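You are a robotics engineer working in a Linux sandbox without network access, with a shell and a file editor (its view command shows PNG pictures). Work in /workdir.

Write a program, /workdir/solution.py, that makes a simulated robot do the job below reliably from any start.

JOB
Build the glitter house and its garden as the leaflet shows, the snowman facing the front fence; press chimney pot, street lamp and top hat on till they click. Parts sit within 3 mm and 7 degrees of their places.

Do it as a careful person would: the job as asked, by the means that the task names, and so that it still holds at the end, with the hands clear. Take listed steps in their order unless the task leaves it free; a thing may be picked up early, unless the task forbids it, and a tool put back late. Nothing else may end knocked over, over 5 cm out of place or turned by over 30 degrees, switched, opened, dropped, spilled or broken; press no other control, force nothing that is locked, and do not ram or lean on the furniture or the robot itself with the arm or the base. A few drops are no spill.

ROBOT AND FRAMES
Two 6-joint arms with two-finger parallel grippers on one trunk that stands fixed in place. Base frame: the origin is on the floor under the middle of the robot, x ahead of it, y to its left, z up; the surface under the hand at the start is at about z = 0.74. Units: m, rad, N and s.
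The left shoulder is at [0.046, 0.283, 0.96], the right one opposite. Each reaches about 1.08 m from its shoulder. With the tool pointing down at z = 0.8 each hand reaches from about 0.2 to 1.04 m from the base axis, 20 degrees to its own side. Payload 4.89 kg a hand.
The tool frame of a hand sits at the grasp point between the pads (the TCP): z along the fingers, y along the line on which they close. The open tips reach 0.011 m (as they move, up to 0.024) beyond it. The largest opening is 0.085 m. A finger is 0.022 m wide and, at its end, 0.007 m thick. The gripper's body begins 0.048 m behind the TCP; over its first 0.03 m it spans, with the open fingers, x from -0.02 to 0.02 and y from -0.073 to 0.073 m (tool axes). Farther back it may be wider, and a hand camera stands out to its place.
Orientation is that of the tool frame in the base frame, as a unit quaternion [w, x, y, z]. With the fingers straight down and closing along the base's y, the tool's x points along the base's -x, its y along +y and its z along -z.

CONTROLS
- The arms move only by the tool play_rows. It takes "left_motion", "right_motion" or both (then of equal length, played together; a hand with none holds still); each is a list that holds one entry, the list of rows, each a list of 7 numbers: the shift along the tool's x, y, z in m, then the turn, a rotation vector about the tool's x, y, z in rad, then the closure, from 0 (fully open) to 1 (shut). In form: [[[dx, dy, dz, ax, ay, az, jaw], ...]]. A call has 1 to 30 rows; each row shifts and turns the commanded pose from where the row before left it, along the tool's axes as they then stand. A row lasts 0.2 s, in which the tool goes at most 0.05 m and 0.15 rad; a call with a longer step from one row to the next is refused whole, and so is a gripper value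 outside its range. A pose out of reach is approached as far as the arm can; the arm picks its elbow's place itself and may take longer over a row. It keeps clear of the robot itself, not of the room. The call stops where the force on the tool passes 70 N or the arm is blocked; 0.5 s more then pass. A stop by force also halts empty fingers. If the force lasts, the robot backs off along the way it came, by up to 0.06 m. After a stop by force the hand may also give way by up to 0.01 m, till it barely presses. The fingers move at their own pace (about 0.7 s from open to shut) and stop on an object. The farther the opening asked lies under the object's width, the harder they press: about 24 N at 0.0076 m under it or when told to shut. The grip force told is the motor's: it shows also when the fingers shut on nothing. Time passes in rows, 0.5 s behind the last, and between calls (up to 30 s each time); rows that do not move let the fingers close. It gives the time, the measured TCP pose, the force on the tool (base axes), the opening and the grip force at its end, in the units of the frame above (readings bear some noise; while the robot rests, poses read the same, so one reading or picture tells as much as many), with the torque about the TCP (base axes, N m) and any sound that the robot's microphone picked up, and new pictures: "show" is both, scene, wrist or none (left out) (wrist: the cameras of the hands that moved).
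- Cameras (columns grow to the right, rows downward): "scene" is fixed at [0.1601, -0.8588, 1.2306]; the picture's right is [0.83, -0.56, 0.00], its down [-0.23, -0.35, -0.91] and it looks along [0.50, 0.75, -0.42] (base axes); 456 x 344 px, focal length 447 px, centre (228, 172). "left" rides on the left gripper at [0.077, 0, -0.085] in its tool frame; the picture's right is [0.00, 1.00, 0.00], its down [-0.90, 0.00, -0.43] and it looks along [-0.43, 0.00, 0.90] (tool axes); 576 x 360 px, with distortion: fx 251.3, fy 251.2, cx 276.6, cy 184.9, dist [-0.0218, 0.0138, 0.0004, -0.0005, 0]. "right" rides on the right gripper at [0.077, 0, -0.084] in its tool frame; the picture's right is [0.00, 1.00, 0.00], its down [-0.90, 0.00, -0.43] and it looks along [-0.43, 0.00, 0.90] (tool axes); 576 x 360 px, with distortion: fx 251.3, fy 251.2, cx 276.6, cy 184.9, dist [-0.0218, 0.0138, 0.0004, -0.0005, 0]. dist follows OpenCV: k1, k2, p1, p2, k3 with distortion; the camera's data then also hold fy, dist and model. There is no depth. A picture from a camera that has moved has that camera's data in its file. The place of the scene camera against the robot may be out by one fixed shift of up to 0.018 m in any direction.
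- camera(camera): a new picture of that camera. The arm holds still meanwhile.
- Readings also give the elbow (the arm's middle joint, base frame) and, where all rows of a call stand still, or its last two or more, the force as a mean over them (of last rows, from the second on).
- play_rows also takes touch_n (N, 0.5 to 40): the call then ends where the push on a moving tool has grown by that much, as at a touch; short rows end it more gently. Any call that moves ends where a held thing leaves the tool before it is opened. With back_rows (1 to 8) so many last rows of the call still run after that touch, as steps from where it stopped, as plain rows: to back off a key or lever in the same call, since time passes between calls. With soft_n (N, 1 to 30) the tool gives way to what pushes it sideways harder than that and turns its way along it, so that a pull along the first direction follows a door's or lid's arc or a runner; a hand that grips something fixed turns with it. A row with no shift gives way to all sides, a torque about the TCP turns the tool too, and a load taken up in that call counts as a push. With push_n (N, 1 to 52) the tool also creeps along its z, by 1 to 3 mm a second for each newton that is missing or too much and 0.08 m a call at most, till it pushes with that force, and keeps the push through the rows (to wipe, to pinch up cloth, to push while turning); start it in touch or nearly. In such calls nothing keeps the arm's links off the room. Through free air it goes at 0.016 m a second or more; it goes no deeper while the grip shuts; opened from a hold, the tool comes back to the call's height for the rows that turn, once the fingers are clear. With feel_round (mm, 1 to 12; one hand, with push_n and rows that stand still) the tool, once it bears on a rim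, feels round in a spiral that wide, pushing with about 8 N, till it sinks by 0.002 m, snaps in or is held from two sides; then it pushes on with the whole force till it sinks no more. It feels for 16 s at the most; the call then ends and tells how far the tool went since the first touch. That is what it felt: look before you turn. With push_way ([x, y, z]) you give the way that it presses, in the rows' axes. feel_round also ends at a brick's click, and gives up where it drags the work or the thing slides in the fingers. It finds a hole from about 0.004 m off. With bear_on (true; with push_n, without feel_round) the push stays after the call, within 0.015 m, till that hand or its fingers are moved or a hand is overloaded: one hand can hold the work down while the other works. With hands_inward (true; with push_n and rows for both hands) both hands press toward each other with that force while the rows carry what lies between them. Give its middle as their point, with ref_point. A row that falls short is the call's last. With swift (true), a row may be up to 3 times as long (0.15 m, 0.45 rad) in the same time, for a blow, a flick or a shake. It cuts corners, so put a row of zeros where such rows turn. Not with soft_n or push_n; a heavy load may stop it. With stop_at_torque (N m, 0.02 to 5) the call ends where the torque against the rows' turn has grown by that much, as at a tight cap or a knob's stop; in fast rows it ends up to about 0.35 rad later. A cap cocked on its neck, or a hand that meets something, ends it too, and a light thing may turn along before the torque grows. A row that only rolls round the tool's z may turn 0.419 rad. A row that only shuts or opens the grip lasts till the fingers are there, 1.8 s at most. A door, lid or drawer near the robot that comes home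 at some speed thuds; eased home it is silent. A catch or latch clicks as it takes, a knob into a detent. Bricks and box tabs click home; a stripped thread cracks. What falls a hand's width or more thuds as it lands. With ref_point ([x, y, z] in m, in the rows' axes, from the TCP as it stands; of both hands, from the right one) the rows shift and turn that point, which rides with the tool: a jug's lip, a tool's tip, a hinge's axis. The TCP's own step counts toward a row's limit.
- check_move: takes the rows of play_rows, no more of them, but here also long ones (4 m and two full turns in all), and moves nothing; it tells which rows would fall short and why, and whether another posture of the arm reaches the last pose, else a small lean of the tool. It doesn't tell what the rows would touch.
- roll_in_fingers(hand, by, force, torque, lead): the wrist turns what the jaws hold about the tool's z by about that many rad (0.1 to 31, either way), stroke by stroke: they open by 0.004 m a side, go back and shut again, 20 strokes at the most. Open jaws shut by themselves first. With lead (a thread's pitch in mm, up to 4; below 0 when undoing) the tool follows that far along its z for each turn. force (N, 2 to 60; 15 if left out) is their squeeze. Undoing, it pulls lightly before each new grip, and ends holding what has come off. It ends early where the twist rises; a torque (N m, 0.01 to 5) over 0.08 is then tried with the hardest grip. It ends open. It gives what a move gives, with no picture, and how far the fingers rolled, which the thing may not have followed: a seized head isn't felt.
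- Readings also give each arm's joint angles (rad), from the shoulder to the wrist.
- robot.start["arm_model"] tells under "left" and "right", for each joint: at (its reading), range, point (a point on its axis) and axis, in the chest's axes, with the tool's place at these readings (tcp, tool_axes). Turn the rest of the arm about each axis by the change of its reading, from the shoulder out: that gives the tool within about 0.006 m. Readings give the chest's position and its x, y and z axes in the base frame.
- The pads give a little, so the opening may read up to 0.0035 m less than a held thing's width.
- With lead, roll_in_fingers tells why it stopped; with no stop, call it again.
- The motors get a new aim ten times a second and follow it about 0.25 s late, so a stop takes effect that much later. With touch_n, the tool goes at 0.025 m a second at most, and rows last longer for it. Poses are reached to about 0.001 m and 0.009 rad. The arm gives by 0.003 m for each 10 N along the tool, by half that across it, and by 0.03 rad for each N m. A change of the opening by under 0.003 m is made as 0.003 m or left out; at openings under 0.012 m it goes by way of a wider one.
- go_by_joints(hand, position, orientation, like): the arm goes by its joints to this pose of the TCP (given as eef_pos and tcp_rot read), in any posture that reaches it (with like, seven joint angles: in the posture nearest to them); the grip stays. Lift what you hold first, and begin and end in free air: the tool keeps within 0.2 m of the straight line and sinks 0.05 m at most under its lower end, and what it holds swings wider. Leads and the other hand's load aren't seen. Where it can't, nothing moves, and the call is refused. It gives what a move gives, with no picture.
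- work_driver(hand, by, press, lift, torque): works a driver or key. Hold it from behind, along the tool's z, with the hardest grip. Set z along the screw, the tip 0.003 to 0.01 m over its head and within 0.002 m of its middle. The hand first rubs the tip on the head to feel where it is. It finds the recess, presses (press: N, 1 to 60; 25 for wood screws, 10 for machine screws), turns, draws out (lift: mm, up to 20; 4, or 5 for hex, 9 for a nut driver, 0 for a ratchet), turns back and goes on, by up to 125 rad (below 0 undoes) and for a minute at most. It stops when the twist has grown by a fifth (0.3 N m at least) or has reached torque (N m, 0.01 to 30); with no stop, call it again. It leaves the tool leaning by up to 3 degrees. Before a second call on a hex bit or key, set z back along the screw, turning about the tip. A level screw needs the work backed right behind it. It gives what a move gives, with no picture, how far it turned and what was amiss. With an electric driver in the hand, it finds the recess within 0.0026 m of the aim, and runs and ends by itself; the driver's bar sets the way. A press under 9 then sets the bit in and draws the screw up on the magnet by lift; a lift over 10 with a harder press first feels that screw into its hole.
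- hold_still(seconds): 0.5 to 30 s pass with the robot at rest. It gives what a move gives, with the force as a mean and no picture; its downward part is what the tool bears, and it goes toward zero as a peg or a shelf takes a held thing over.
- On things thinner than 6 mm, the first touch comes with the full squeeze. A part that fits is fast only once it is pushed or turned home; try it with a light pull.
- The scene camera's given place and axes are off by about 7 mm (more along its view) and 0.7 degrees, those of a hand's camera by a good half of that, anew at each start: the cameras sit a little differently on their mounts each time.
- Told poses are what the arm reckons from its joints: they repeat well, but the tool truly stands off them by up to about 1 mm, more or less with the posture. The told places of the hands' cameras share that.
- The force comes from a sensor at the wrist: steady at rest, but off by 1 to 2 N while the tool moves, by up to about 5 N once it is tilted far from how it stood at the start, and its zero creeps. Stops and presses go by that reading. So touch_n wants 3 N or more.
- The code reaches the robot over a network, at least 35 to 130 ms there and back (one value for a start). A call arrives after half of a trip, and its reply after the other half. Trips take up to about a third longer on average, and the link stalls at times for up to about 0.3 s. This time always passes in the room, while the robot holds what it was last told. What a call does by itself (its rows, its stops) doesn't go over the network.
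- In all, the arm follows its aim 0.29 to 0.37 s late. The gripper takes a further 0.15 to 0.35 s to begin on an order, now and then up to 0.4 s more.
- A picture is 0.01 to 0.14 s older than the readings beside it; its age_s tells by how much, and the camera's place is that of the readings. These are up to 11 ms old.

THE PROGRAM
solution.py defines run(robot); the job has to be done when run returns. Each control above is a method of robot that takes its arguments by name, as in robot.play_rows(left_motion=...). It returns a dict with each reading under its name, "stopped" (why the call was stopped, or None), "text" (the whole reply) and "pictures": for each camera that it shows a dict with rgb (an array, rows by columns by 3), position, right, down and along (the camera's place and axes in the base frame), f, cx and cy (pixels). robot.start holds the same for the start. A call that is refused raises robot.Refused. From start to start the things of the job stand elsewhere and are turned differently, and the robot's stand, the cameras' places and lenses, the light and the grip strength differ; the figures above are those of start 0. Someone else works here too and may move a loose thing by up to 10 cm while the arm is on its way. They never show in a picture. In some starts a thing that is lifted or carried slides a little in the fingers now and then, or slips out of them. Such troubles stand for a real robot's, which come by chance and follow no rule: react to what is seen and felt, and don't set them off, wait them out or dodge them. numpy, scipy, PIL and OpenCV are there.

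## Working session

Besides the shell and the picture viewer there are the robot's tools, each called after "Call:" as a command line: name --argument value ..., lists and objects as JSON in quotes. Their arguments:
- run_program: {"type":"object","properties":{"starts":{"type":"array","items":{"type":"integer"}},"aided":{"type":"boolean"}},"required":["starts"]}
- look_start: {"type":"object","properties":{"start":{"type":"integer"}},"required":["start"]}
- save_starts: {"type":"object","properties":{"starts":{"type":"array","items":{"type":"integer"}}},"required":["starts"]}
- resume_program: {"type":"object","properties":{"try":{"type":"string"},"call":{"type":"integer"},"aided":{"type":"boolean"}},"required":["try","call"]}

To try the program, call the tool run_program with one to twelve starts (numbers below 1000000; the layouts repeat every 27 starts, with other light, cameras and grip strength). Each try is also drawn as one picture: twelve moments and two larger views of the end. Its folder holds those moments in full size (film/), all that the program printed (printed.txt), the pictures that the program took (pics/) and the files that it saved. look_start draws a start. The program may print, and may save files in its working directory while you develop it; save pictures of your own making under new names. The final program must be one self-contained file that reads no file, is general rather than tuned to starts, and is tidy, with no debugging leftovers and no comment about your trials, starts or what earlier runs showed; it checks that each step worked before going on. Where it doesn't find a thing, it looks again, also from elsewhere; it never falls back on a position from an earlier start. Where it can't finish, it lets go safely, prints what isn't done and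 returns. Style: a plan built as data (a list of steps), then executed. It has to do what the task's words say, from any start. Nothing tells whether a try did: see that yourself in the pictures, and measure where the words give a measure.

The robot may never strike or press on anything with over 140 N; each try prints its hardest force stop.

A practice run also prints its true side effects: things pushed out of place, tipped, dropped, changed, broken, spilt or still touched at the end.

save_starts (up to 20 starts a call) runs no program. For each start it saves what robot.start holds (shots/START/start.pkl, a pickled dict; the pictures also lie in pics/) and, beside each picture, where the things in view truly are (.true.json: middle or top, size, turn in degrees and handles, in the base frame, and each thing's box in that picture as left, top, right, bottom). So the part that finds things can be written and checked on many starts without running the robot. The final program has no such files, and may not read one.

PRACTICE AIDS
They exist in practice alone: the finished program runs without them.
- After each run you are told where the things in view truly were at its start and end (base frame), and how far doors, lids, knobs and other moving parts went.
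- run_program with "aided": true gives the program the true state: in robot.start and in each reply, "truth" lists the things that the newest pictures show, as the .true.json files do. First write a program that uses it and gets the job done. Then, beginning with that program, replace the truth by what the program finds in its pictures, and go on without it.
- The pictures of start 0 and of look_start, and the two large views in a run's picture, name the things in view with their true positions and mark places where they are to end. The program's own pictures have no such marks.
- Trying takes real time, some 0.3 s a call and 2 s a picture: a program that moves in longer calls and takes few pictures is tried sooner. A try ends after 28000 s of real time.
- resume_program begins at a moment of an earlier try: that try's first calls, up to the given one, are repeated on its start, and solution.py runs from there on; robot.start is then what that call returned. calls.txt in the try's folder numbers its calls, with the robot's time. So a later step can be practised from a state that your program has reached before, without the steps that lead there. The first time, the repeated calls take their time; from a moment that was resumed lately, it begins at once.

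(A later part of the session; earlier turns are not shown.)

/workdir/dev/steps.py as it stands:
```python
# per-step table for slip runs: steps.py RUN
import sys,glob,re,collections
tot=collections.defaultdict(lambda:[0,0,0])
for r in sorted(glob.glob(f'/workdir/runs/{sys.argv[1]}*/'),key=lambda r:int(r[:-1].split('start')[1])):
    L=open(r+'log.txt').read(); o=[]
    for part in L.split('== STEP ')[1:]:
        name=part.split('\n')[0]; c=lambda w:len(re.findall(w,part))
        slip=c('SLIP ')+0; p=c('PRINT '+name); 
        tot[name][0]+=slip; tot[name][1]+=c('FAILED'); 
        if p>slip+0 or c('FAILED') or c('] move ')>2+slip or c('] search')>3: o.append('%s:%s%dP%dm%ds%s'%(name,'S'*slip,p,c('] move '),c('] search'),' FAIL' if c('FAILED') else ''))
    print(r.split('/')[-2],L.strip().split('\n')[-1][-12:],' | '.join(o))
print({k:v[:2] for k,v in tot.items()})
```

```bash
cd /workdir/dev; ./py steps.py 031; ./py sum.py 031 | tail -60; cat trace.py slip.py shift.py show.py
```

```text
031_start1012 ] END 338 MB right wall:0P3m3s | left fence:1P2m1s
031_start1013 ] END 337 MB chimney pot:1P1m0s | roof:0P4m1s | street lamp:1P2m0s
031_start1014 ] END 361 MB tea light:S5P3m43s
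031_start1015 ] END 355 MB left tree:1P3m1s | side fence:S1P14m1s FAIL
031_start1016 ] END 393 MB door gable:0P3m0s | tall tree:1P14m0s FAIL | back tree:S5P1m19s FAIL | right fence:S14P9m31s FAIL | middle fence:S1P4m1s | side fence:S7P4m12s FAIL
031_start1017 ] END 355 MB side fence:0P3m0s | roof:0P11m0s | tall tree:14P10m21s FAIL | back tree:8P11m7s | left tree:1P2m2s
031_start1018 ] END 306 MB tall tree:S3P3m6s
031_start1019 ] END 332 MB street lamp:S4P4m6s | gate:4P4m5s
031_start1020 ] END 336 MB tea light:1P3m1s | roof:S2P2m10s
031_start1021 ] END 337 MB right wall:1P2m1s | top hat:1P1m0s | snowman:0P4m2s | right fence:1P2m1s
031_start1022 ] END 332 MB street lamp:1P2m0s | middle fence:1P2m1s
031_start1023 ] END 334 MB street lamp:4P4m6s
{'tea light': [2, 0], 'right wall': [5, 0], 'left wall': [5, 0], 'door gable': [5, 0], 'back gable': [4, 0], 'roof': [6, 0], 'chimney pot': [5, 0], 'tall tree': [3, 2], 'back tree': [5, 1], 'left tree': [2, 0], 'street lamp': [6, 0], 'snowman': [1, 0], 'top hat': [2, 0], 'gate': [8, 0], 'right fence': [4, 1], 'middle fence': [4, 0], 'left fence': [3, 0], 'side fence': [6, 2]}
031_start1012 [1068 2581 3824] tea light:2mv,1se,1P | right wall:3mv,3se,8to | roof:2mv,1se,1P | chimney pot:1P,NOSNAP | roof:1se | left tree:2mv,1se,1P | street lamp:3mv,1se,1P | right fence:2mv,1se,1P | middle fence:2mv,1se,1P | left fence:2mv,1se,1P,1N | side fence:2mv,1se INSP
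031_start1013 [1159 2449 3766] right wall:2mv,1se,1P | door gable:2mv,1P | chimney pot:20to,1P,NOSNAP | roof:4mv,1se,9to | street lamp:2mv,23to,1P | gate:2mv,1se,1P | middle fence:2mv,1se,1P INSP
031_start1014 [1281 3195 4266] tea light:3mv,43se,5P,28N,sc0.36 | left wall:4to | back gable:2mv,1se,1P | roof:3mv,1se,6to,1P | chimney pot:1P,NOSNAP | roof:1se | gate:2mv,1se,1P | middle fence:2mv,1se,1P | left fence:2mv,1se,1P | side fence:sc0.36 INSP
031_start1015 [1129 2609 3939] left wall:2mv,1se,1P | roof:2mv,1se,1P | left tree:3mv,1se,1P | street lamp:2mv,1se,1P | gate:2mv,1se,1P | side fence:14mv,1se,19to,2P INSP
031_start1016 [2291 6327 10009] right wall:2mv,1se,1P | left wall:2mv,1se,1P | door gable:3mv | roof:1se,1P | tall tree:14mv,28to,1P | back tree:19se,5P,3N | street lamp:4to | top hat:1P,NOSNAP | snowman:1se | gate:2mv,1se,1P | right fence:9mv,31se,14P,19N | middle fence:4mv,1se,1P | side fence:4mv,12se,8P,9N,sc0.37 INSP
031_start1017 [2800 6340 9664] right wall:2mv,1se,1P | back gable:2mv,1se,1P | back tree:3mv,1se,1P | left tree:2mv,1se,1P | street lamp:2mv,1se,1P | top hat:1P,NOSNAP | snowman:1se | gate:2mv,1se,1P | left fence:2mv,1se,1P | side fence:3mv,6to | roof:11mv,75to | chimney pot:NOSNAP | tall tree:10mv,21se,43to,14P,1N | back tree:11mv,7se,25to,8P,2B,2N | left tree:2mv,2se,1P | top hat:NOSNAP | side fence:1P INSP roof 0.63 False; chimney pot 0.64 False; tall tree 0.79 False; back tree 0.74 False; left tree 0.71 False; top hat 0.61 False; gate 0.78 False; side fence 0.38 False;
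031_start1018 [648 1449 2612] left wall:2mv,1se,1P | door gable:2mv,1P | back gable:3mv,1se,1P | roof:5to | chimney pot:1P,NOSNAP | roof:1se | tall tree:3mv,6se,8to,3P INSP
031_start1019 [1241 2813 4022] left wall:2mv,1se,1P | door gable:2mv,1se,1P | chimney pot:1P,NOSNAP | roof:1se | tall tree:2mv,1se,1P | street lamp:4mv,6se,41to,4P | gate:4mv,5se,10to,4P | right fence:2mv,1se,1P | side fence:2mv,2se,1N,sc0.34 INSP
031_start1020 [965 2182 3264] tea light:3mv,1se,1P | right wall:2mv,1se,1P | left wall:2mv,1se,1P | roof:2mv,10se,2P,7N,sc0.34 | tall tree:2mv,1se,1P | street lamp:2mv,1se,1P INSP
031_start1021 [1092 2424 3684] right wall:2mv,1se,1P | door gable:2mv,1se,1P | back tree:1se,1P | street lamp:2mv,1se,1P | top hat:19to,1P,NOSNAP | snowman:4mv,2se,9to | gate:2mv,1se,1P | right fence:2mv,1se,1P | side fence:2mv,1se,sc0.36 INSP
031_start1022 [1048 2406 3621] door gable:2mv,1se,1P | back gable:2mv,1P | roof:2mv,1se,1P | chimney pot:1P,NOSNAP | roof:1se | back tree:3mv,2se,1P | street lamp:2mv,21to,1P | gate:2mv,1se,1P | middle fence:2mv,1se,1P | side fence:2mv,1se INSP
031_start1023 [1184 2485 3723] right wall:2mv,1se,1P | back tree:2mv,1se,1P | street lamp:4mv,6se,62to,4P,1N | snowman:2mv,1se,1P | gate:2mv,1se,1P | right fence:2mv,1se,1P | left fence:2mv,1se,1P INSP

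import pickle, json, builtins, time, traceback
np.set_printoptions(suppress=True, linewidth=200, precision=1)
_out=open('log.txt','w'); _S=dict(n=0,calls=0,truth=[],t=0,b=None,t0=time.time())
def say(*a): builtins.print('[%d %.0f %.0f]'%(_S['calls'],_S['t'],time.time()-_S['t0']),*a,file=_out,flush=True)
def print(*a): say('PRINT',*a); builtins.print(*a)
NAMES={'side wall':'side wall','back gable':'back gable','door gable':'door gable','garden gate':'gate','picket fence':'fence','small glitter tree':'small tree','tall glitter tree':'tall tree','battery tea light':'tea light','glitter roof':'roof','snowman':'snowman','chimney pot':'chimney pot','street lamp':'street lamp','top hat':'top hat'}
def _things(rep):
    tr=rep.get('truth'); return (tr['things'] if isinstance(tr,dict) else tr) or []
class Spy:
    def __init__(s,robot): s.r=robot; s.start=robot.start; s.Refused=robot.Refused; _S['start']=robot.start
    def __getattr__(s,k):
        def call(**a):
            rep=getattr(s.r,k)(**a); _S['calls']+=1; _S['t']=rep.get('time',_S['t']); _S['rep']=rep
            if k=='camera': _S['truth']=_things(rep)
            if rep.get('heard'): say('  heard',rep['heard'])
            st=rep.get('stopped')
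            if st and 'as much as was asked' not in st: say('  stopped',st[:150])
            if k=='play_rows' and ('short' in rep['text'] or 'reach' in rep['text']): say('  text',[l[:200] for l in rep['text'].split('\n') if 'short' in l])
            return rep
        return call
def vs(kind,frame):
    h=_S['b'].hand; f=inverse(h.base)@frame; c=middle_of(kind,f); ts=[t for t in _S['truth'] if NAMES.get(t['name'])==kind]
    if not ts: return '-'
    t=min(ts,key=lambda t:np.linalg.norm(c-t['centre'])); n=max(KINDS[kind].turns,1)
    return 'err %s tilt %.1f/%.1f'%((c-t['centre'])*1000,tilt_of(f)/DEG,t['tilt'])+(' yaw %.1f'%(wrapped((heading(f)-(t['yaw']+90)*DEG)*n)/n/DEG) if KINDS[kind].turns else '')
def short(f): return '%s t%.0f y%.0f'%(f[:3,3]*1000,tilt_of(f)/DEG,heading(f)/DEG)
def wrap(owner,name,after=None,before=None):
    old=getattr(owner,name) if not isinstance(owner,dict) else owner[name]
    def new(*a,**k):
        if before: before(*a,**k)
        r=old(*a,**k)
        if after: after(r,*a,**k)
        return r
    if isinstance(owner,dict): owner[name]=new
    else: setattr(owner,name,new)
def keep(v,h):
    b=_S['b']; _S['n']+=1; v.no=_S['n']
    pickle.dump(dict(rgb=(v.rgb*255).round().astype(np.uint8),position=v.told[:3,3],right=v.told[:3,0],down=v.told[:3,1],along=v.told[:3,2],f=v.focal[0],fy=v.focal[1],cx=v.centre[0],cy=v.centre[1],dist=v.dist,error=v.camera.error,white=v.camera.white,tool=v.tool,gap=v.gap,other=dict(base=h.base,side=h.side,where=dict(b.where),truth=_S['truth'],done=set(b.done),call=_S['calls'])),open('v%03d.pkl'%v.no,'wb'))
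wrap(Hand,'view',keep)
wrap(Builder,'__init__',lambda r,b,rob:_S.update(b=b))
wrap(globals(),'calibrate',lambda r,*a:say('cal share %.2f'%r[1],short(r[0]),a[0][0].camera.error[:3]*1000))
wrap(Bench,'search',lambda r,b,views,step,*a:say('search v%d'%views[0].no,step.name,'%.2f'%r,short(b.where[step.name]) if step.name in b.where else None))
wrap(Bench,'contradicts',lambda r,b,views,name:r and say('CONTRADICTS v%d'%views[0].no,name))
_sc={}
wrap(Bench,'look_closely',lambda r,b,step,*a:say('close v%d'%(_S['n']-1),step.name,*(['NONE'] if not r else ['%.2f'%r,short(b.where[step.name]),vs(step.kind,b.where[step.name])])))
wrap(globals(),'seen_in_hand',lambda r,s,kind,f:say('inhand v%d'%s.view.no,kind,'%.2f'%r.score,'moved',(middle_of(kind,r.frame)-middle_of(kind,f))*1000,'| prior',vs(kind,f),'| fit',vs(kind,r.frame)) or pickle.dump((kind,f),open('h%03d.pkl'%s.view.no,'wb')))
wrap(Builder,'pick',lambda r,b,step,m,rel:say('picked gap %.1f f %.0f'%(b.hand.gap*1000,_S['rep'][b.hand.side+'_gripper_force'])),lambda b,step,m,rel:say('move %.1f take %.1f lean %.0f open %.0f leave %.1f lean %.0f open %.0f'%(m.cost,m.take.cost,angle_between(m.take.tool[:3,2],-UP)/DEG,m.take.opening*1000,m.leave.cost,angle_between(m.leave.tool[:3,2],-UP)/DEG,m.leave.opening*1000),'to',short(m.leave.tool@m.held)))
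wrap(Builder,'enter',lambda r,b,*a:_S.update(seat=None),lambda b,holds,stop:(len(holds)>1 and say('  TWO',(inverse(holds[0])@holds[1])[:3,3]*1000),_S.update(seat=stop.frame@inverse(holds[0]),seat2=stop.frame@inverse(holds[0]))))
wrap(Hand,'feel_to',lambda r,h,goal,*a,**k:(r or _S.get('seat') is not None) and say('  touch' if r else '  free',(h.now-(goal if _S.get('seat') is None else _S['seat']))[:3,3]*1000,h.force))
wrap(Hand,'push',lambda r,h,f,**k:say('  push',f,*k,(h.now-_S['seat2'])[:3,3]*1000,h.force))
wrap(Hand,'reach_down',lambda r,h,w:say('  down',(h.now-_S['rd'])[:3,3]*1000),lambda h,w:_S.update(rd=h.now))
wrap(Builder,'nudge',lambda r,b,*a:say('NUDGE',r,short(b.hand.now)))
wrap(Hand,'confirms',lambda r,h,t:r or say('  BARRED',short(t),_S['rep']['text'][:150]))
wrap(Builder,'refit',lambda r,b,s,step,f:len(s)>2 and say('inspect',step.name,'%.2f'%r.score,b.seated(step,r.frame),short(r.frame)))
wrap(Builder,'carry_out',None,lambda b,step:(say('== STEP',step.name),pickle.dump(dict(where=b.where,done=b.done,clicked=b.clicked,side=b.hand.side,hands={s:(h.base,h.camera.error,h.camera.white,h.aim,h.jaw) for s,h in b.hands.items()},call=_S['calls'],start={k:_S['start'][k] for k in ('arm_model','chest position','chest axes')}),open('state_%s.pkl'%step.name.replace(' ','_'),'wb'))))
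_mv=Hand.move
def _move(h,goal,*a,**k):
    try: _mv(h,goal,*a,**k)
    except Trouble: say('  MOVEFAIL',(h.now-goal)[:3,3]*1000,apart(h.now,goal)[1]/DEG,h.force,short(goal)); raise
Hand.move=_move
_run=run
def run(robot):
    try: _run(Spy(robot))
    except Exception: say(traceback.format_exc()); builtins.print('CRASH',traceback.format_exc()[-300:])
    import resource; say('END',resource.getrusage(0).ru_maxrss//1024,'MB')

# experiment: every part slips out of the fingers once, at a random moment; failed steps are skipped
_rng=np.random.default_rng()
_D=dict(rows=None,had=set())
SHARE=0.45
class Hopeless(Exception): pass
def _after_pick_arm(b,step,m,rel):
    _D['rows']=None
    if step.name not in _D['had'] and step.name==_D.get('cur'):
        _D['had'].add(step.name)
        if _rng.random()<SHARE: _D['rows']=int(_rng.integers(5,36)); _D['name']=step.name
wrap(Builder,'pick',None,_after_pick_arm)
wrap(Builder,'enter',None,lambda *a:_D.update(rows=None))
_play=Hand.play
def _slipping(h,poses,**o):
    if _D['rows'] is None or not h.holding: return _play(h,poses,**o)
    if len(poses)<=_D['rows'] or o:
        _D['rows']=max(0,_D['rows']-len(poses)); return _play(h,poses,**o)
    n=_D['rows']; _D['rows']=None; poses=(poses+[poses[-1]]*4)[:n+4]
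    if n>20: _play(h,poses[:n-10]); poses=poses[n-10:]; n=10
    m=h.motion(poses); rows=m[h.side+'_motion'][0]
    for r in rows[max(0,n-2):]: r[6]=float(np.clip(1-(h.gap+0.004)/FULL_GAP,0,1))
    rep=h.robot.play_rows(**m); h.read(rep); h.aim=h.now if rep['stopped'] else poses[-1]
    h.read(h.robot.play_rows(**h.motion([h.aim]*4))); h.read(h.robot.play_rows(**h.motion([h.aim]*3)))
    say('SLIP',_D['name'],short(poses[min(n,len(poses)-1)]),'still held' if h.pinches() else '')
    h.check_hold(); raise Trouble('slid')
Hand.play=_slipping
_co0=Builder.carry_out
def _co1(b,step):
    top=_D.get('cur') is None
    if not top: return _co0(b,step)
    _D['cur']=step.name; _D['miss']=0
    try:
        if step.on and step.on not in b.done or step.name=='roof' and len(b.done)<5: say('SKIPPED',step.name)
        else: _co0(b,step)
    except (Trouble,Hopeless) as e: say('FAILED',step.name,e); builtins.print('FAILED',step.name)
    _D['cur']=None
Builder.carry_out=_co1
_dist=Builder.disturbed
Builder.disturbed=lambda b:_dist(b) if len(b.done)==len(PLAN) else []
_print=print
def print(*a):
    say('PRINT',*a); (':' in a[0] and 'Not done' not in a[0]) or builtins.print(*a)
    _D['miss']=_D.get('miss',0)+1 if 'last seen' in a[0] or 'no room' in a[0] else 0
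    if _D['miss']>3: raise Hopeless('hopeless')

# experiment: the kit frame goes wrong by a few millimetres at one step, as if the board had been pushed
_when=PLAN[np.random.default_rng().integers(0,len(PLAN))].name
_co2=Builder.carry_out
def _co3(b,step):
    global _when
    if step.name==_when:
        _when=None; g=np.random.default_rng(); a=g.uniform(0,6.28); k=pose([0.005*math.cos(a),0.005*math.sin(a),0],yawed(g.uniform(-1.5,1.5)*DEG))
        for h in b.hands.values(): h.work_in(k)
        say('SHIFTED',short(k))
    _co2(b,step)
Builder.carry_out=_co3
# show.py run "step" [max lines] [skip]: condensed log of one step
import sys,re
L=open(f'/workdir/runs/{sys.argv[1]}/log.txt').read(); n=int(sys.argv[3]) if len(sys.argv)>3 else 30; k=int(sys.argv[4]) if len(sys.argv)>4 else 0
out=[]
for part in L.split('== STEP ')[1:]:
    if part.startswith(sys.argv[2]):
        for l in part.split('\n')[1:-1]:
            l=re.sub(r'^\[(\d+) \d+ \d+\]',r'\1',l).replace(sys.argv[2]+' ','').replace(sys.argv[2]+':',''); l=re.sub(r' +',' ',l).replace('[ ','[')
            l=l.replace('stopped stopped in row','stop').replace('; the commanded pose is now the measured one','')
            if 'it sank' not in l: out.append(l[:135])
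print('\n'.join(out[k:k+n]),'\n(%d lines)'%len(out))
```

```bash
cd /workdir/dev; grep -H SHIFTED ../runs/031_*/log.txt | cut -c1-140; for r in ../runs/031_*; do echo $r $(grep -B1 -m1 SHIFTED $r/log.txt | head -1 | cut -c1-80) '->' $(grep -A1 -m1 SHIFTED $r/log.txt | tail -1|cut -c1-60); done; ./py show.py 031_start1018 "tall tree" 80; tail -25 ../runs/031_start1018/log.txt | cut -c1-200
```

```text
../runs/031_start1012/log.txt:[101 265 506] SHIFTED [-4.6 -2.1  0. ] t0 y1
../runs/031_start1013/log.txt:[313 697 1180] SHIFTED [-0.7  5.   0. ] t0 y0
../runs/031_start1014/log.txt:[582 1663 2484] SHIFTED [-2.2 -4.5  0. ] t0 y1
../runs/031_start1015/log.txt:[745 1724 2537] SHIFTED [-4.9  1.1  0. ] t0 y-0
../runs/031_start1016/log.txt:[207 484 797] SHIFTED [ 4.8 -1.3  0. ] t0 y0
../runs/031_start1017/log.txt:[891 1984 2839] SHIFTED [-0.6  5.   0. ] t0 y1
../runs/031_start1018/log.txt:[471 1000 1676] SHIFTED [-0.2 -5.   0. ] t0 y-1
../runs/031_start1019/log.txt:[883 1910 2910] SHIFTED [ 4.8 -1.3  0. ] t0 y-1
../runs/031_start1020/log.txt:[46 132 333] SHIFTED [-0.2 -5.   0. ] t0 y-0
../runs/031_start1021/log.txt:[556 1228 1764] SHIFTED [3.2 3.9 0. ] t0 y1
../runs/031_start1022/log.txt:[433 983 1451] SHIFTED [4.7 1.7 0. ] t0 y0
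../runs/031_start1023/log.txt:[416 936 1348] SHIFTED [3. 4. 0.] t0 y1
../runs/031_start1012 [101 265 506] close v31 tea light 0.58 [39.3 31.1 -9.4] t1 y2 err [-0.3 0.9 -0. -> [101 265 506] == STEP right wall
../runs/031_start1013 [313 697 1180] close v66 roof 0.80 [40.6 30. 40.5] t1 y-0 err [ 0.6 -0.3 -0. ] -> [313 697 1180] == STEP chimney pot
../runs/031_start1014 [582 1663 2484] close v175 back gable 0.63 [69.5 29.7 -9. ] t0 y0 err [-1.6 0.4 -> [582 1663 2484] == STEP roof
../runs/031_start1015 [745 1724 2537] close v178 left fence 0.59 [-64.4 83.8 -9. ] t0 y-0 err [-1. -> [745 1724 2537] == STEP side fence
../runs/031_start1016 [207 484 797] close v55 left wall 0.58 [40. 64.3 -9. ] t0 y90 err [-1. 0.6 1 -> [207 484 797] == STEP door gable
../runs/031_start1017 [891 1984 2839] close v207 left fence 0.62 [-64.2 84.6 -9. ] t0 y-0 err [0.9 1 -> [891 1984 2839] == STEP side fence
../runs/031_start1018 [471 1000 1676] close v101 chimney pot 0.64 [ 41.4 29.3 112.5] t1 y130 err [-0. -> [471 1000 1676] == STEP tall tree
../runs/031_start1019 [883 1910 2910] close v182 top hat 0.72 [ -4.5 -75.3 42.5] t2 y18 - -> [883 1910 2910] == STEP gate
../runs/031_start1020 [46 132 333] close v18 top hat 0.67 [-110.8 -98.9 -13. ] t0 y-55 - -> [46 132 333] == STEP tea light
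../runs/031_start1021 [556 1228 1764] close v134 snowman 0.49 [ -4. -74.9 -8.9] t0 y-0 err [0.3 0.6 -> [556 1228 1764] == STEP top hat
../runs/031_start1022 [433 983 1451] close v99 tall tree 0.85 [ 63.4 -49.4 -9.3] t0 y93 err [-0.2 0. -> [433 983 1451] == STEP back tree
../runs/031_start1023 [416 936 1348] close v101 left tree 0.84 [-4.8 95.8 -9.1] t0 y-63 err [-0.2 -0.1 -> [416 936 1348] == STEP street lamp
473 CONTRADICTS v103 snowman
481 search v104 snowman 0.43 [-54.3 -292.2 -13.3] t0 y163
486 close v108 snowman 0.50 [-55. -292.3 -13. ] t0 y136 err [0.3 -0.6 0.7] tilt 0.0/0.0 yaw -0.4
491 close v110 0.73 [82.5 -333.2 -12.9] t0 y-3 err [0.9 -0.4 0.2] tilt 0.0/0.0
493 move 1.0 take 0.1 lean 0 open 55 leave 0.2 lean 0 open 53 to [64. -50. -9.] t0 y90
499 picked gap 35.9 f 25
503 SLIP [80.6 -304.9 59.6] t180 y-134 
505 MOVEFAIL [10.7 -170. -22.5] 28.79505907634598 [-0.5 -0.7 -0.1] [64. -50.3 94.3] t180 y-90
505 PRINT the part left the right hand
516 search v114 0.77 [80.2 -290.3 -13.5] t0 y1
521 close v118 0.76 [80.1 -290.3 -13. ] t0 y2 err [0.4 -0.4 0.1] tilt 0.0/0.0
523 move 1.0 take 0.1 lean 0 open 55 leave 0.2 lean 0 open 53 to [64. -50. -9.] t0 y90
530 picked gap 35.9 f 25
534 inhand v121 0.67 moved [-0.1 -0.5 -0.6] | prior err [-0.4 0.8 0.4] tilt 0.3/1.0 | fit err [-0.5 0.3 -0.2] tilt 1.6/1.0
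537 touch [0.4 -0.6 9.9] [-0.7 -0.8 0. ]
538 push 8 [0.6 -0.5 9.9] [-2.4 -1.9 7.7]
539 push 10 feel_round [3.9 -0.2 9.6] [-0.9 2.2 6.1]
544 touch [-1.2 1.4 9.6] [-0.3 -0.9 0.2]
545 push 8 [-1.1 1.4 9.5] [-2.3 -2. 8.1]
546 push 10 feel_round [-2.3 4.9 9.4] [-4.4 -2.2 8.3]
551 touch [2.6 -1.1 9.2] [-0.9 -0.5 0.7]
552 push 8 [2.7 -1. 9.2] [-2.3 -1.7 8.2]
553 push 10 feel_round [5.3 -0.6 9.3] [-0.3 2.7 7.5]
558 inhand v122 0.55 moved [0.3 -0.2 0.3] | prior err [0.4 0.3 0.3] tilt 0.2/0.0 | fit err [0.7 0.1 0.7] tilt 0.7/0.0
561 touch [-0.4 -0.3 -0.8] [-0.6 -0.5 0.5]
562 PRINT it found no way in
571 close v124 0.75 [79.2 -290.7 -13. ] t0 y2 err [0.5 0.2 0.1] tilt 0.0/0.0
573 move 1.1 take 0.1 lean 0 open 55 leave 0.2 lean 0 open 53 to [64. -50. -9.] t0 y90
579 picked gap 35.9 f 22
583 inhand v127 0.60 moved [0. -0.2 -0.7] | prior err [-0.6 0.3 -0.1] tilt 0.1/1.0 | fit err [-0.5 0.1 -0.8] tilt 1.1/1.0
586 touch [-0.3 0.4 9.7] [-0.3 0. 0.5]
587 push 8 [-0.2 0.4 9.7] [-1.9 -1.3 7.9]
588 push 10 feel_round [2.6 0.7 9.5] [-1.2 1.4 6.9]
593 touch [-0.9 1.8 9.6] [-0.5 -0.4 0.7]
594 push 8 [-0.8 1.8 9.6] [-2.2 -1.5 8.1]
595 push 10 feel_round [2.2 1.3 9.5] [-2.3 2.3 8.5]
600 touch [1.4 -1.4 9.6] [-0.3 -0.4 0.9]
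601 push 8 [1.5 -1.4 9.6] [-2.2 -1.4 8.4]
602 push 10 feel_round [4.3 -1.1 9.6] [-2. 2.9 8.8]
607 inhand v128 0.51 moved [0.4 -0. 0.5] | prior err [0.4 0.1 -0.5] tilt 0.2/0.0 | fit err [0.8 0. -0. ] tilt 0.2/0.0
610 touch [0. -0.4 -0.5] [-0.3 -0.4 0.2]
611 PRINT it found no way in
624 cal share 1.00 [0.9 4.8 -0.1] t0 y1 [-3.4 -1.2 11.4]
626 CONTRADICTS v133 snowman
632 search v134 0.01 None
632 search v134 snowman 0.45 [-61.3 -296.2 -13.3] t0 y135
641 search v137 0.01 None
648 search v141 0.01 None
648 Traceback (most recent call last):
 File "solution.py", line 2298, in run
 try: _run(Spy(robot))
 ~~~~^^^^^^^^^^^^
 File "solution.py", line 2226, in run
 builder.carry_out(step)
 ~~~~~~~~~~~~~~~~~^^^^^^
 File "solution.py", line 2356, in _co3
 _co2(b,step)
 ~~~~^^^^^^^^
 File "solution.py", line 2335, in _co1
 else: _co0(b,step)
 ~~~~^^^^^^^^
 File "solution.py", line 2266, in new
 r=old(*a,**k)
 File "solution.py", line 1979, in carry_out
 self.take_stock(self.hand.now[1, 3], ASIDES[troubles % len(ASIDES)])
 ~~~~~~~~~~~~~~~^^^^^^^^^^^^^^^^^^^^^^^^^^^^^^^^^^^^^^^^^^^^^^^^^^^^^
 File "solution.py", line 1854, in take_stock
 weak += self.survey(views, ((-0.148, 0.27 if aside else 0.16), (y - 0.28, y + 0.26)))
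 File "solution.py", line 1865, in survey
 scores = [(step, self.search(views, step, stretch)) for step in self.lost_steps()]
 ~~~~~~~~~~~^^^^^^^^^^^^^^^^^^^^^^
 File "solution.py", line 2266, in new
 r=old(*a,**k)
 File "solution.py", line 1895, in search
 best = self.likeliest(step, (in_slot(sights, kind, seat) for seat in self.seats(step)))
 File "solution.py", line 1890, in likeliest
 return best_of(one for one in found if one.score > 0 and plausible(one.frame))
 File "solution.py", line 974, in best_of
 return max(found, key=lambda one: one.score, default=NOTHING)
 File "solution.py", line 1890, in <genexpr> 
(93 lines)
  File "solution.py", line 1865, in survey
    scores = [(step, self.search(views, step, stretch)) for step in self.lost_steps()]
                     ~~~~~~~~~~~^^^^^^^^^^^^^^^^^^^^^^
  File "solution.py", line 2266, in new
    r=old(*a,**k)
  File "solution.py", line 1895, in search
    best = self.likeliest(step, (in_slot(sights, kind, seat) for seat in self.seats(step)))
  File "solution.py", line 1890, in likeliest
    return best_of(one for one in found if one.score > 0 and plausible(one.frame))
  File "solution.py", line 974, in best_of
    return max(found, key=lambda one: one.score, default=NOTHING)
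  File "solution.py", line 1890, in <genexpr>
    return best_of(one for one in found if one.score > 0 and plausible(one.frame))
                                  ^^^^^
  File "solution.py", line 1895, in <genexpr>
    best = self.likeliest(step, (in_slot(sights, kind, seat) for seat in self.seats(step)))
                                 ~~~~~~~^^^^^^^^^^^^^^^^^^^^
  File "solution.py", line 1112, in in_slot
    return judged(sights, kind, *refine(sights, kind, slot, SLOT_FIT, reaches=(3, 2, 2)))
                                 ~~~~~~^^^^^^^^^^^^^^^^^^^^^^^^^^^^^^^^^^^^^^^^^^^^^^^^^
  File "solution.py", line 947, in refine
    weights = np.concatenate([seen[3] for seen in found])
ValueError: need at least one array to concatenate

[648 1449 2612] END 306 MB
```

```bash
cd /workdir/dev; ./py show.py 031_start1015 "side fence" 70
```

```text
752 close v181 0.63 [77.1 379.3 -13. ] t0 y-0 err [-1.6 -1.6 -0.1] tilt 0.0/0.0 yaw -0.3
754 move 0.3 take 0.1 lean 10 open 23 leave 0.1 lean 10 open 21 to [-28. -127. -9.] t0 y-90
761 touch [0.5 0.4 -7. ] [1. -0.7 0.6]
764 touch [-0.1 0.1 -6.9] [0.7 -0.7 -0.1]
766 picked gap 4.7 f 28
769 SLIP [77.7 382.7 50.8] t170 y90 
771 MOVEFAIL [-0.2 -0. -101.5] 0.162049131737372 [0.1 -0.6 0.9] [77.7 382.7 186.3] t170 y90
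771 PRINT the part left the left hand
780 search v184 0.36 [77.1 379.8 -13. ] t0 y0
785 close v188 0.64 [76.6 379.9 -13. ] t0 y0 err [-1. -1. -0.1] tilt 0.0/0.0 yaw -0.3
787 move 0.3 take 0.1 lean 10 open 23 leave 0.1 lean 10 open 21 to [-28. -127. -9.] t0 y-90
794 touch [0.6 0.3 -11.1] [3.8 -1.4 1. ]
796 picked gap 4.7 f 28
803 touch [0.3 0.3 9.2] [0.1 -0.9 1. ]
804 push 8 [0.5 0.2 9.1] [-0.9 -0.1 8.5]
806 push 10 feel_round [5.9 -0.3 -1.2] [-0.3 -0.5 0.6]
813 close v191 0.47 [-23.7 -128.6 -9.4] t0 y-91 err [-1.2 -1. -0.5] tilt 0.0/0.0 yaw 0.1
815 move 0.3 take 0.1 lean 0 open 23 leave 0.1 lean 0 open 21 to [-28. -127. -9.] t0 y90
821 picked gap 5.0 f 28
826 touch [-0.5 -0.2 9.2] [0.2 -0.9 0.7]
827 push 8 [-0.3 -0.3 9.2] [-0.6 -0.1 8.2]
829 push 10 feel_round [3.8 -0.3 -0.8] [0.2 -0.5 0.3]
842 cal share 0.00 [0. 0. 0.] t0 y0 [3.5 -2.6 1.5]
847 close v198 0.45 [-23.5 -128.5 -9.3] t0 y90 err [-1. -0.9 -0.4] tilt 0.0/0.0 yaw -0.5
849 move 0.3 take 0.1 lean 10 open 23 leave 0.1 lean 10 open 21 to [-28. -127. -9.] t0 y-90
855 picked gap 4.7 f 28
860 touch [0.1 -0.8 9.1] [-0.6 -0.6 0.1]
861 push 8 [0.3 -1. 9.1] [-1.8 0.3 7.1]
863 push 10 feel_round [3.9 -0.1 -0.5] [-0.2 -0.9 1.2]
870 close v201 0.45 [-23.8 -128.8 -9.1] t0 y-90 err [-1.4 -1.2 -0.2] tilt 0.0/0.0 yaw -0.5
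872 move 0.3 take 0.1 lean 10 open 23 leave 0.1 lean 10 open 21 to [-28. -127. -9.] t0 y90
878 picked gap 4.7 f 28
883 touch [0.1 0. 9.4] [-0.2 -1.1 0.4]
884 push 8 [0.2 -0.1 9.3] [-1.5 0.1 7.7]
886 push 10 feel_round [3.6 0. -0.5] [-0.3 -1. 0.6]
893 close v204 0.42 [-23.5 -128.7 -9.2] t0 y91 err [-1. -1. -0.3] tilt 0.0/0.0 yaw 0.3
895 move 0.3 take 0.1 lean 10 open 23 leave 0.1 lean 10 open 21 to [-28. -127. -9.] t0 y90
902 touch [-0.4 0.4 -4. ] [0. 1.8 4.2]
904 picked gap 4.7 f 29
909 touch [-0.1 -0.2 9.4] [0.2 -0.8 0.3]
910 push 8 [0. -0.3 9.3] [-1.7 0.4 7.8]
912 push 10 feel_round [3.9 -0.5 -0.5] [-0.3 -0.7 0.3]
919 close v207 0.43 [-23.4 -128.6 -9.2] t0 y91 err [-0.9 -1. -0.3] tilt 0.0/0.0 yaw 0.2
921 move 0.3 take 0.1 lean 10 open 23 leave 0.1 lean 10 open 21 to [-28. -127. -9.] t0 y90
927 picked gap 4.7 f 28
932 touch [-0.1 -0.2 9.4] [-0.2 -0.9 -0.2]
933 push 8 [0.1 -0.3 9.4] [-1.5 0.8 7.6]
935 push 10 feel_round [3.8 -0.7 -0.3] [-0.5 -0.6 1. ]
948 cal share 0.00 [0. 0. 0.] t0 y0 [3.5 -2.6 1.5]
953 close v214 0.45 [-23.2 -128.7 -9.2] t0 y90 err [-0.7 -1. -0.3] tilt 0.0/0.0 yaw 0.1
955 move 0.3 take 0.1 lean 0 open 23 leave 0.1 lean 0 open 21 to [-28. -127. -9.] t0 y-90
961 picked gap 5.0 f 28
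966 touch [-0.4 -0.3 9.4] [-0.3 -0.7 -0.1]
967 push 8 [-0.2 -0.4 9.4] [-1.5 0.4 7.8]
969 push 10 feel_round [4.3 -0.5 -0.6] [-0.7 -0.8 0.1]
976 close v217 0.48 [-23.5 -129. -9.3] t0 y-90 err [-1. -1.4 -0.4] tilt 0.0/0.0 yaw -0.8
978 move 0.3 take 0.1 lean 10 open 23 leave 0.1 lean 10 open 21 to [-28. -127. -9.] t0 y90
984 picked gap 4.7 f 28
989 touch [0.2 -0.7 9.1] [0. -1. 0.7]
990 push 8 [0.3 -0.9 9.1] [-1.1 0.7 7.6]
992 push 10 feel_round [4.1 -1.1 -0.7] [-0.4 -0.7 0.7]
999 close v220 0.43 [-23.5 -129. -9.1] t0 y90 err [-1.1 -1.4 -0.2] tilt 0.0/0.0 yaw -0.1
1001 move 0.3 take 0.1 lean 10 open 23 leave 0.1 lean 10 open 21 to [-28. -127. -9.] t0 y90
1008 touch [-0.3 -0.1 -2.9] [-1. -1.3 4. ]
1010 picked gap 4.7 f 28
1015 touch [0.4 0.2 9.1] [0. -0.7 0. ]
1016 push 8 [0.6 0. 9.1] [-1.3 0.6 7.3]
1018 push 10 feel_round [4.3 -0.8 -1. ] [-0.1 -1. 0.5]
1025 close v223 0.44 [-23.2 -128.8 -9.2] t0 y90 err [-0.8 -1.1 -0.3] tilt 0.0/0.0 yaw 0.0
1027 move 0.3 take 0.1 lean 20 open 23 leave 0.1 lean 20 open 21 to [-28. -127. -9.] t0 y-90 
(97 lines)
```

```bash
cd /workdir; cat src/30_plate.py src/38_find.py
```

```text
# ---------------------------------------------------------------------------- the base plate

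def opening_outlines():
    """Points along the rims of the plate's slots and holes, with their outward normals."""
    points, normals = [], []
    for x, y, *size in OPENINGS:
        if len(size) == 1:
            angles = np.linspace(0, 2 * math.pi, 12 + int(size[0] / 2), endpoint=False)
            ways = np.c_[np.cos(angles), np.sin(angles)]
            points += list([x, y] + ways * size[0] / 2)
            normals += list(ways)
            continue
        for axis in (0, 1):
            way, across = np.eye(2)[axis], np.eye(2)[1 - axis]
            spots = np.linspace(-0.42, 0.42, 8) if size[1 - axis] > 10 else (-0.1, 0.1)
            for sign in (-1, 1):
                points += [[x, y] + way * sign * size[axis] / 2 + across * t * size[1 - axis]
                           for t in spots]
                normals += [way * sign] * len(spots)
    pad = np.zeros((len(points), 1))
    return np.hstack([points, pad]) * MM, np.hstack([normals, pad])


RIM_POINTS, RIM_NORMALS = opening_outlines()


def plate_pattern(cell):
    """The plate as seen from above: 1 for its top, 0 for its openings."""
    x, y = np.meshgrid(*(np.arange(-half + 6, half - 5, cell / MM) for half in PLATE_HALF),
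                       indexing="ij")
    pattern = np.ones(x.shape, np.float32)
    for cx, cy, *size in OPENINGS:
        if len(size) == 1:
            pattern[np.hypot(x - cx, y - cy) < size[0] / 2] = 0
        else:
            pattern[(abs(x - cx) < size[0] / 2) & (abs(y - cy) < size[1] / 2)] = 0
    return cv2.GaussianBlur(pattern, (0, 0), 3 * MM / cell)


def match_plate(view, around, reach, yaws):
    """The best match of the plate's pattern near a pose: its score and the kit frame."""
    cell = 2 * MM
    pattern = plate_pattern(cell)
    steps = np.arange(-reach, reach, cell)
    best = (-1.0, around)
    for yaw in yaws:
        frame = around @ pose(axes=yawed(yaw))
        pixels = view.project(flat_grid(frame, steps, steps))
        flat = view.sample(view.rgb.min(2), pixels) * view.shows(pixels)
        flat = cv2.GaussianBlur(flat, (0, 0), 2.5 * MM / cell)
        flat[::2, ::2] += 0.03  # keeps blank areas from matching
        score = cv2.matchTemplate(flat, pattern, cv2.TM_CCOEFF_NORMED)
        spot = np.unravel_index(score.argmax(), score.shape)
        middle = steps[0] + (np.array(spot) + (np.array(pattern.shape) - 1) / 2) * cell
        if score[spot] > best[0]:
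            best = (float(score[spot]), frame @ pose([*middle, 0]))
    return best


def rim_edges(view, kit, bare, reach):
    """Finds the bare rims in a picture: their kit points, their pixels and the normals there."""
    axes = kit[:3, :3].T
    pixels, normals = image_normals(view, carry(kit, RIM_POINTS), np.cross(UP, RIM_NORMALS) @ axes,
                                    RIM_NORMALS @ axes)
    steps = np.arange(-reach, reach + 0.01, 0.25)
    light = cv2.GaussianBlur(view.rgb.min(2) ** 2.2, (0, 0), 0.6)
    lines = pixels[:, None] + normals[:, None] * steps[:, None]
    values = map_coordinates(light, [lines[..., 1], lines[..., 0]], order=3, mode="nearest")
    slope = np.gradient(values, axis=1)
    offset, strength, inner = peak_offsets(slope, steps, slope.argmax(1))
    good = bare & inner & (strength > np.maximum(0.03 * values.max(1), 0.004)) & view.shows(pixels, 6)
    return RIM_POINTS[good], (pixels + normals * offset[:, None])[good], normals[good]


def rim_misses(view, kit, edges, eye):
    points, pixels, normals = edges
    return np.sum((view.project(carry(kit, points), eye) - pixels) * normals, 1)


def level_nudged(kit, change):
    return nudged(kit, [change[0], change[1], change[2], 0, 0, change[3]])


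def calibrate(views, kit, bare, doubt):
    """Solves for the kit frame and, as far as it is in doubt (0 to 1), for the mounting error of
    the camera. For each view, bare tells which rim points nothing covers.

    Returns the kit frame and the share of the rims that the solution explains.
    """
    camera, known = views[0].camera, views[0].camera.error
    spread = np.r_[doubt * np.array([4 * MM, 4 * MM, 12 * MM, *[0.8 * DEG] * 3]),
                   np.full(3, 50 * MM), 0.3, np.full(3 * len(views), 0.3 * MM)]
    state = np.zeros(len(spread))

    def misses(scaled, edges):
        x = scaled * spread
        found = [rim_misses(view, level_nudged(kit, x[6:10]), seen,
                            shifted(nudged(view.told, known + x[:6]), slack))
                 for view, seen, slack in zip(views, edges, x[10:].reshape(-1, 3))]
        return np.concatenate(found)

    for reach in (14, 12, 9, 6, 4, 2.5, 2):
        edges = [rim_edges(view, level_nudged(kit, (state * spread)[6:10]), rims, reach)
                 for view, rims in zip(views, bare)]
        loose = np.r_[np.ones(10), np.full(len(state) - 10, 1 if reach < 5 else 5)]
        state = least_squares(
            lambda s: np.r_[softened(misses(s, edges), reach / 6), s * loose * reach / 6],
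            state, max_nfev=12).x
        camera.error = known + (state * spread)[:6]
    solved = level_nudged(kit, (state * spread)[6:10])
    seen = sum(view.shows(view.project(carry(solved, RIM_POINTS[rims])), 6).sum()
               for view, rims in zip(views, bare))
    return solved, np.sum(abs(misses(state, edges)) < 0.6) / max(seen, 20)


def softened(misses, scale):
    """Residuals whose squares grow only slowly beyond the scale."""
    return np.sign(misses) * scale * np.sqrt(np.log1p((misses / scale) ** 2))


def plate_white(views, kit):
    """The colour in which the camera shows the white plate."""
    spots = flat_grid(kit, np.linspace(-0.07, 0.07, 20), np.linspace(-0.11, 0.11, 30))
    seen = [view.sample(view.rgb, pixels)[view.shows(pixels) & (pixels[..., 1] < view.centre[1])]
            for view in views for pixels in [view.project(spots)]]
    return np.median(np.vstack(seen), 0)

# ---------------------------------------------------------------------------- finding the parts

Found = namedtuple("Found", "score frame")
NOTHING = Found(0.0, None)
FREE_FIT = np.r_[np.full(3, 6 * MM), np.full(3, 15 * DEG)]
LEVEL_FIT = np.array([4 * MM, 4 * MM, MM, 0.05 * DEG, 0.05 * DEG, 10 * DEG])
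SLOT_FIT = np.r_[MM, 1.5 * MM, 0.05 * MM, np.full(3, 0.05 * DEG)]
HELD_FIT = np.array([1.5 * MM, 0.3 * MM, 3 * MM, 0.3 * DEG, 2 * DEG, 0.3 * DEG])
LEVELS = np.array([TABLE, BOARD, -9, RACK, 0]) * MM

# Degrees by which a part may lean on something, and by which a flat one may be rocked in its plane.
LEANS, ROCKS = (32, 62, 120, 148, 180), (18, 40, 90)


def best_of(found):
    return max(found, key=lambda one: one.score, default=NOTHING)


def blobs(image, blur):
    """How much the image peaks at each pixel, at this blur. Lines and edges count for little."""
    soft = cv2.GaussianBlur(image, (0, 0), blur)
    xx, yy, xy = (cv2.Sobel(soft, -1, *way, scale=blur ** 2 / 4) for way in ((2, 0), (0, 2), (1, 1)))
    return np.maximum(-(xx + yy) / 2 - 0.7 * np.hypot((xx - yy) / 2, xy), 0)


def colour_spots(sights, kind, xs, ys, count):
    """Places in a stretch of the kit frame at which the pictures agree on the part's key colour."""
    key, radius = KINDS[kind].key, KINDS[kind].radius * MM
    cell = max(3 * MM, radius / 4)
    heights = np.arange(TABLE * MM + min(radius / 2, 6 * MM), 0.055, 2 * cell)
    places = np.stack([flat_grid(pose(), np.arange(*xs, cell), np.arange(*ys, cell), z)
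                       for z in heights])
    flat = places.reshape(-1, places.shape[2], 3)
    votes, seen = np.zeros((2, *flat.shape[:2]))
    for sight in sights:
        view = sight.view
        blur = 0.7 * radius * view.focal[0] / np.linalg.norm(flat.mean((0, 1)) - sight.eye[:3, 3])
        pixels = view.project(flat, sight.eye)
        free = sight.free(pixels, sight.distance(flat) + 4 * MM)
        free &= view.sample(sight.unclaimed, pixels) > 0.5
        votes += free * view.sample(np.sqrt(blobs(sight.telltale(key), blur)), pixels)
        seen += free
    votes = (votes / np.maximum(seen + 0.5, 2.5)).reshape(places.shape[:3])
    spots, least = [], max(0.05, 0.45 * votes.max())
    while len(spots) < count and votes.max() > least:
        spots.append(places[np.unravel_index(votes.argmax(), votes.shape)])
        votes[np.linalg.norm(places[..., :2] - spots[-1][:2], axis=-1) < 8 * MM + 1.5 * radius] = 0
    return spots


def key_centre(kind):
    return UP * np.mean([piece.corners[:, 2].mean() for piece in SHAPES[kind]
                         if piece.colour == KINDS[kind].key])


def resting_poses(kind, spot):
    """The ways in which the part may rest or lean with its key colour over the spot."""
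    tilts, turns, centre = KINDS[kind].tilts, KINDS[kind].turns, key_centre(kind)
    on_plate = np.all((spot[:2] > PLATE.low[:2]) & (spot[:2] < PLATE.high[:2]))
    leans = [lean for lean in LEANS if lean < max(tilts) or kind in PANELS]
    attitudes = [pitched(tilt * DEG) for tilt in (*tilts, *leans)]
    attitudes += [turn([rock * DEG, 0, 0]) for rock in ROCKS if kind in PANELS]
    for attitude in attitudes:
        span = 360 if abs(attitude[2, 2]) < 0.999 else 360 // turns if turns else 1
        for yaw in range(0, span, 12 if kind == "fence" else 20):
            axes = yawed(yaw * DEG) @ attitude
            frame = pose(spot - axes @ centre, axes)
            yield raised(frame, (0 if on_plate else BOARD * MM) - lowest(kind, frame))


def judged(sights, kind, frame, found_share):
    score, share = likeness(sights, kind, frame)
    return Found(float(score[0] * min(1, share[0] / 0.4) * (0.4 + 0.6 * found_share)), frame)


def climbed(sights, kind, frame):
    """The best match near a pose, reached by trying ever smaller turns and shifts."""
    cube = np.array(list(itertools.product(range(-2, 3), repeat=3)))
    best = Found(-1, frame)
    for size, axis, sign in itertools.product((8, 5, 3, 2), np.eye(3), (1, -1)):
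        shifts = cube * size / 5 * MM
        tried = best.frame @ spun_about(pose(), MIDDLES[kind], axis * sign * size * DEG)
        scores = likeness(sights, kind, tried, shifts)[0]
        best = best_of([best, Found(scores.max(), shifted(tried, shifts[scores.argmax()]))])
    return best.frame


def settled(sights, kind, frame):
    """Fits the part freely and then, where that explains the pictures as well, as resting level."""
    if kind == "fence":
        frame = climbed(sights, kind, frame)
    wide = {"roof": (12, 9, 6, 4, 3), "fence": ()}.get(kind, (6, 4, 3))
    frame, share = refine(sights, kind, frame, FREE_FIT, reaches=(*wide, 2, 2))
    free = judged(sights, kind, frame, share)
    tilt = min(np.array(KINDS[kind].tilts) * DEG, key=lambda t: abs(t - tilt_of(frame)))
    lean = unit(np.cross(UP, frame[:3, 2])) * (tilt - tilt_of(frame))
    level = spun_about(frame, middle_of(kind, frame), lean)
    drop = min(LEVELS - lowest(kind, level), key=abs)
    if abs(drop) > 3 * MM or np.linalg.norm(lean) * MIDDLES[kind][2] > 2.5 * MM:
        return free
    level, level_share = refine(sights, kind, raised(level, drop), LEVEL_FIT, reaches=(3, 2, 2))
    return judged(sights, kind, level, level_share) if level_share > share - 0.08 else free


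def faced(sights, snowman):
    """The snowman spun about its own axis till its nose lies where the pictures show it, and then
    finely till its buttons and eyes do."""
    spun = [snowman @ pose(axes=yawed(angle * DEG)) for angle in range(0, 360, 8)]
    nose = best_of(Found(likeness(sights, "snowman", frame, only="clay")[0][0], frame)
                   for frame in spun)
    score, rough = settled(sights, "snowman", nose.frame)
    angles = np.arange(-12, 12.1, 0.5)
    spun = [rough @ pose(axes=yawed(angle * DEG)) for angle in angles]
    places, outward = carry_all(spun, COALS), unit(COALS * [1, 1, 0]) @ rough[:3, :3].T
    dark = -0.02 * (angles / 12) ** 2
    for sight in sights:
        pixels = sight.view.project(places)
        light = sight.view.sample(sight.view.soft, pixels, smooth=True).mean(2)
        facing = np.sum(unit(sight.eye[:3, 3] - places.mean(0)) * outward, 1)
        shown = sight.free(pixels, sight.distance(places)).all(0) * np.maximum(facing - 0.15, 0)
        dark += (1 - light / (light.max(0) + 0.01)) @ shown
    return Found(score, spun[dark.argmax()])


def righted(sights, wall):
    """A side wall is nearly square, so the other ways round are tried for its tab."""
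    centre = UP * SHAPES["side wall"][1].corners[:, 2].mean()
    turned = (wall.frame @ spun_about(pose(), centre, [angle * DEG, 0, 0]) for angle in (90, 180, 270))
    rival = best_of(settled(sights, "side wall", frame) for frame in turned)
    return rival if rival.score > 1.03 * wall.score else wall


def recognise(sights, kind, spots):
    """The part's best explanations of the pictures, at least one for each promising spot."""
    reach = (7 + 0.6 * KINDS[kind].radius) * MM
    steps = np.linspace(-reach, reach, 15)
    shifts = np.array([(x, y, z * MM) for x in steps for y in steps for z in (-9, 0, 9)])
    rough = {}
    for number, spot in enumerate(spots):
        for frame in resting_poses(kind, spot):
            score, share = likeness(sights, kind, frame, shifts)
            score *= np.minimum(1, share / 0.4)
            group = number, round(tilt_of(frame), 1), round(heading(frame) / 2)
            if score.max() > rough.get(group, NOTHING).score:
                rough[group] = Found(score.max(), shifted(frame, shifts[score.argmax()]))
    ranked = sorted(rough, key=lambda group: -rough[group].score)
    leaders = {group[0]: group for group in reversed(ranked)}
    return [settled(sights, kind, rough[group].frame) for group in {*ranked[:5], *leaders.values()}
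            if rough[group].score > min(0.3, 0.6 * rough[ranked[0]].score)]


def in_slot(sights, kind, slot):
    """How well the pictures show the flat part standing in the slot, and where exactly."""
    return judged(sights, kind, *refine(sights, kind, slot, SLOT_FIT, reaches=(3, 2, 2)))


def overlaps(kind, frame, parts):
    inner = middle_of(kind, frame) + 0.6 * (carry(frame, part_skin(kind)) - middle_of(kind, frame))
    inside = [piece.distance(carry(inverse(part.frame), inner)) < 2 * MM
              for part in parts for piece in part.pieces if piece.colour != "wood"]
    return np.mean(np.any(inside or [[False]], 0)) > 0.3


def seen_in_hand(sight, kind, frame):
    """Where a held part is now, given where it was; it may have slid or turned between the pads."""
    closing, fingerway = sight.view.tool[:3, 1:3].T
    axes = np.stack([unit(np.cross(closing, UP)), closing, unit(UP - closing * closing[2])], 1)
    ways = [-UP, fingerway] if angle_between(-UP, fingerway) > 15 * DEG else [-UP]
    guesses = [frame] + [shifted(frame, way * slide * MM) for way in ways for slide in (4, 8, 12, 16)]
    guesses += [spun_about(frame, middle_of(kind, frame), closing * angle * DEG)
                for angle in (-16, -8, 8, 16)]
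    fits = [judged([sight], kind, *refine([sight], kind, guess, HELD_FIT, axes, reaches=(4, 3, 2, 2)))
            for guess in guesses]
    best = best_of(fits)
    return best if best.score > 1.15 * fits[0].score else fits[0]
```

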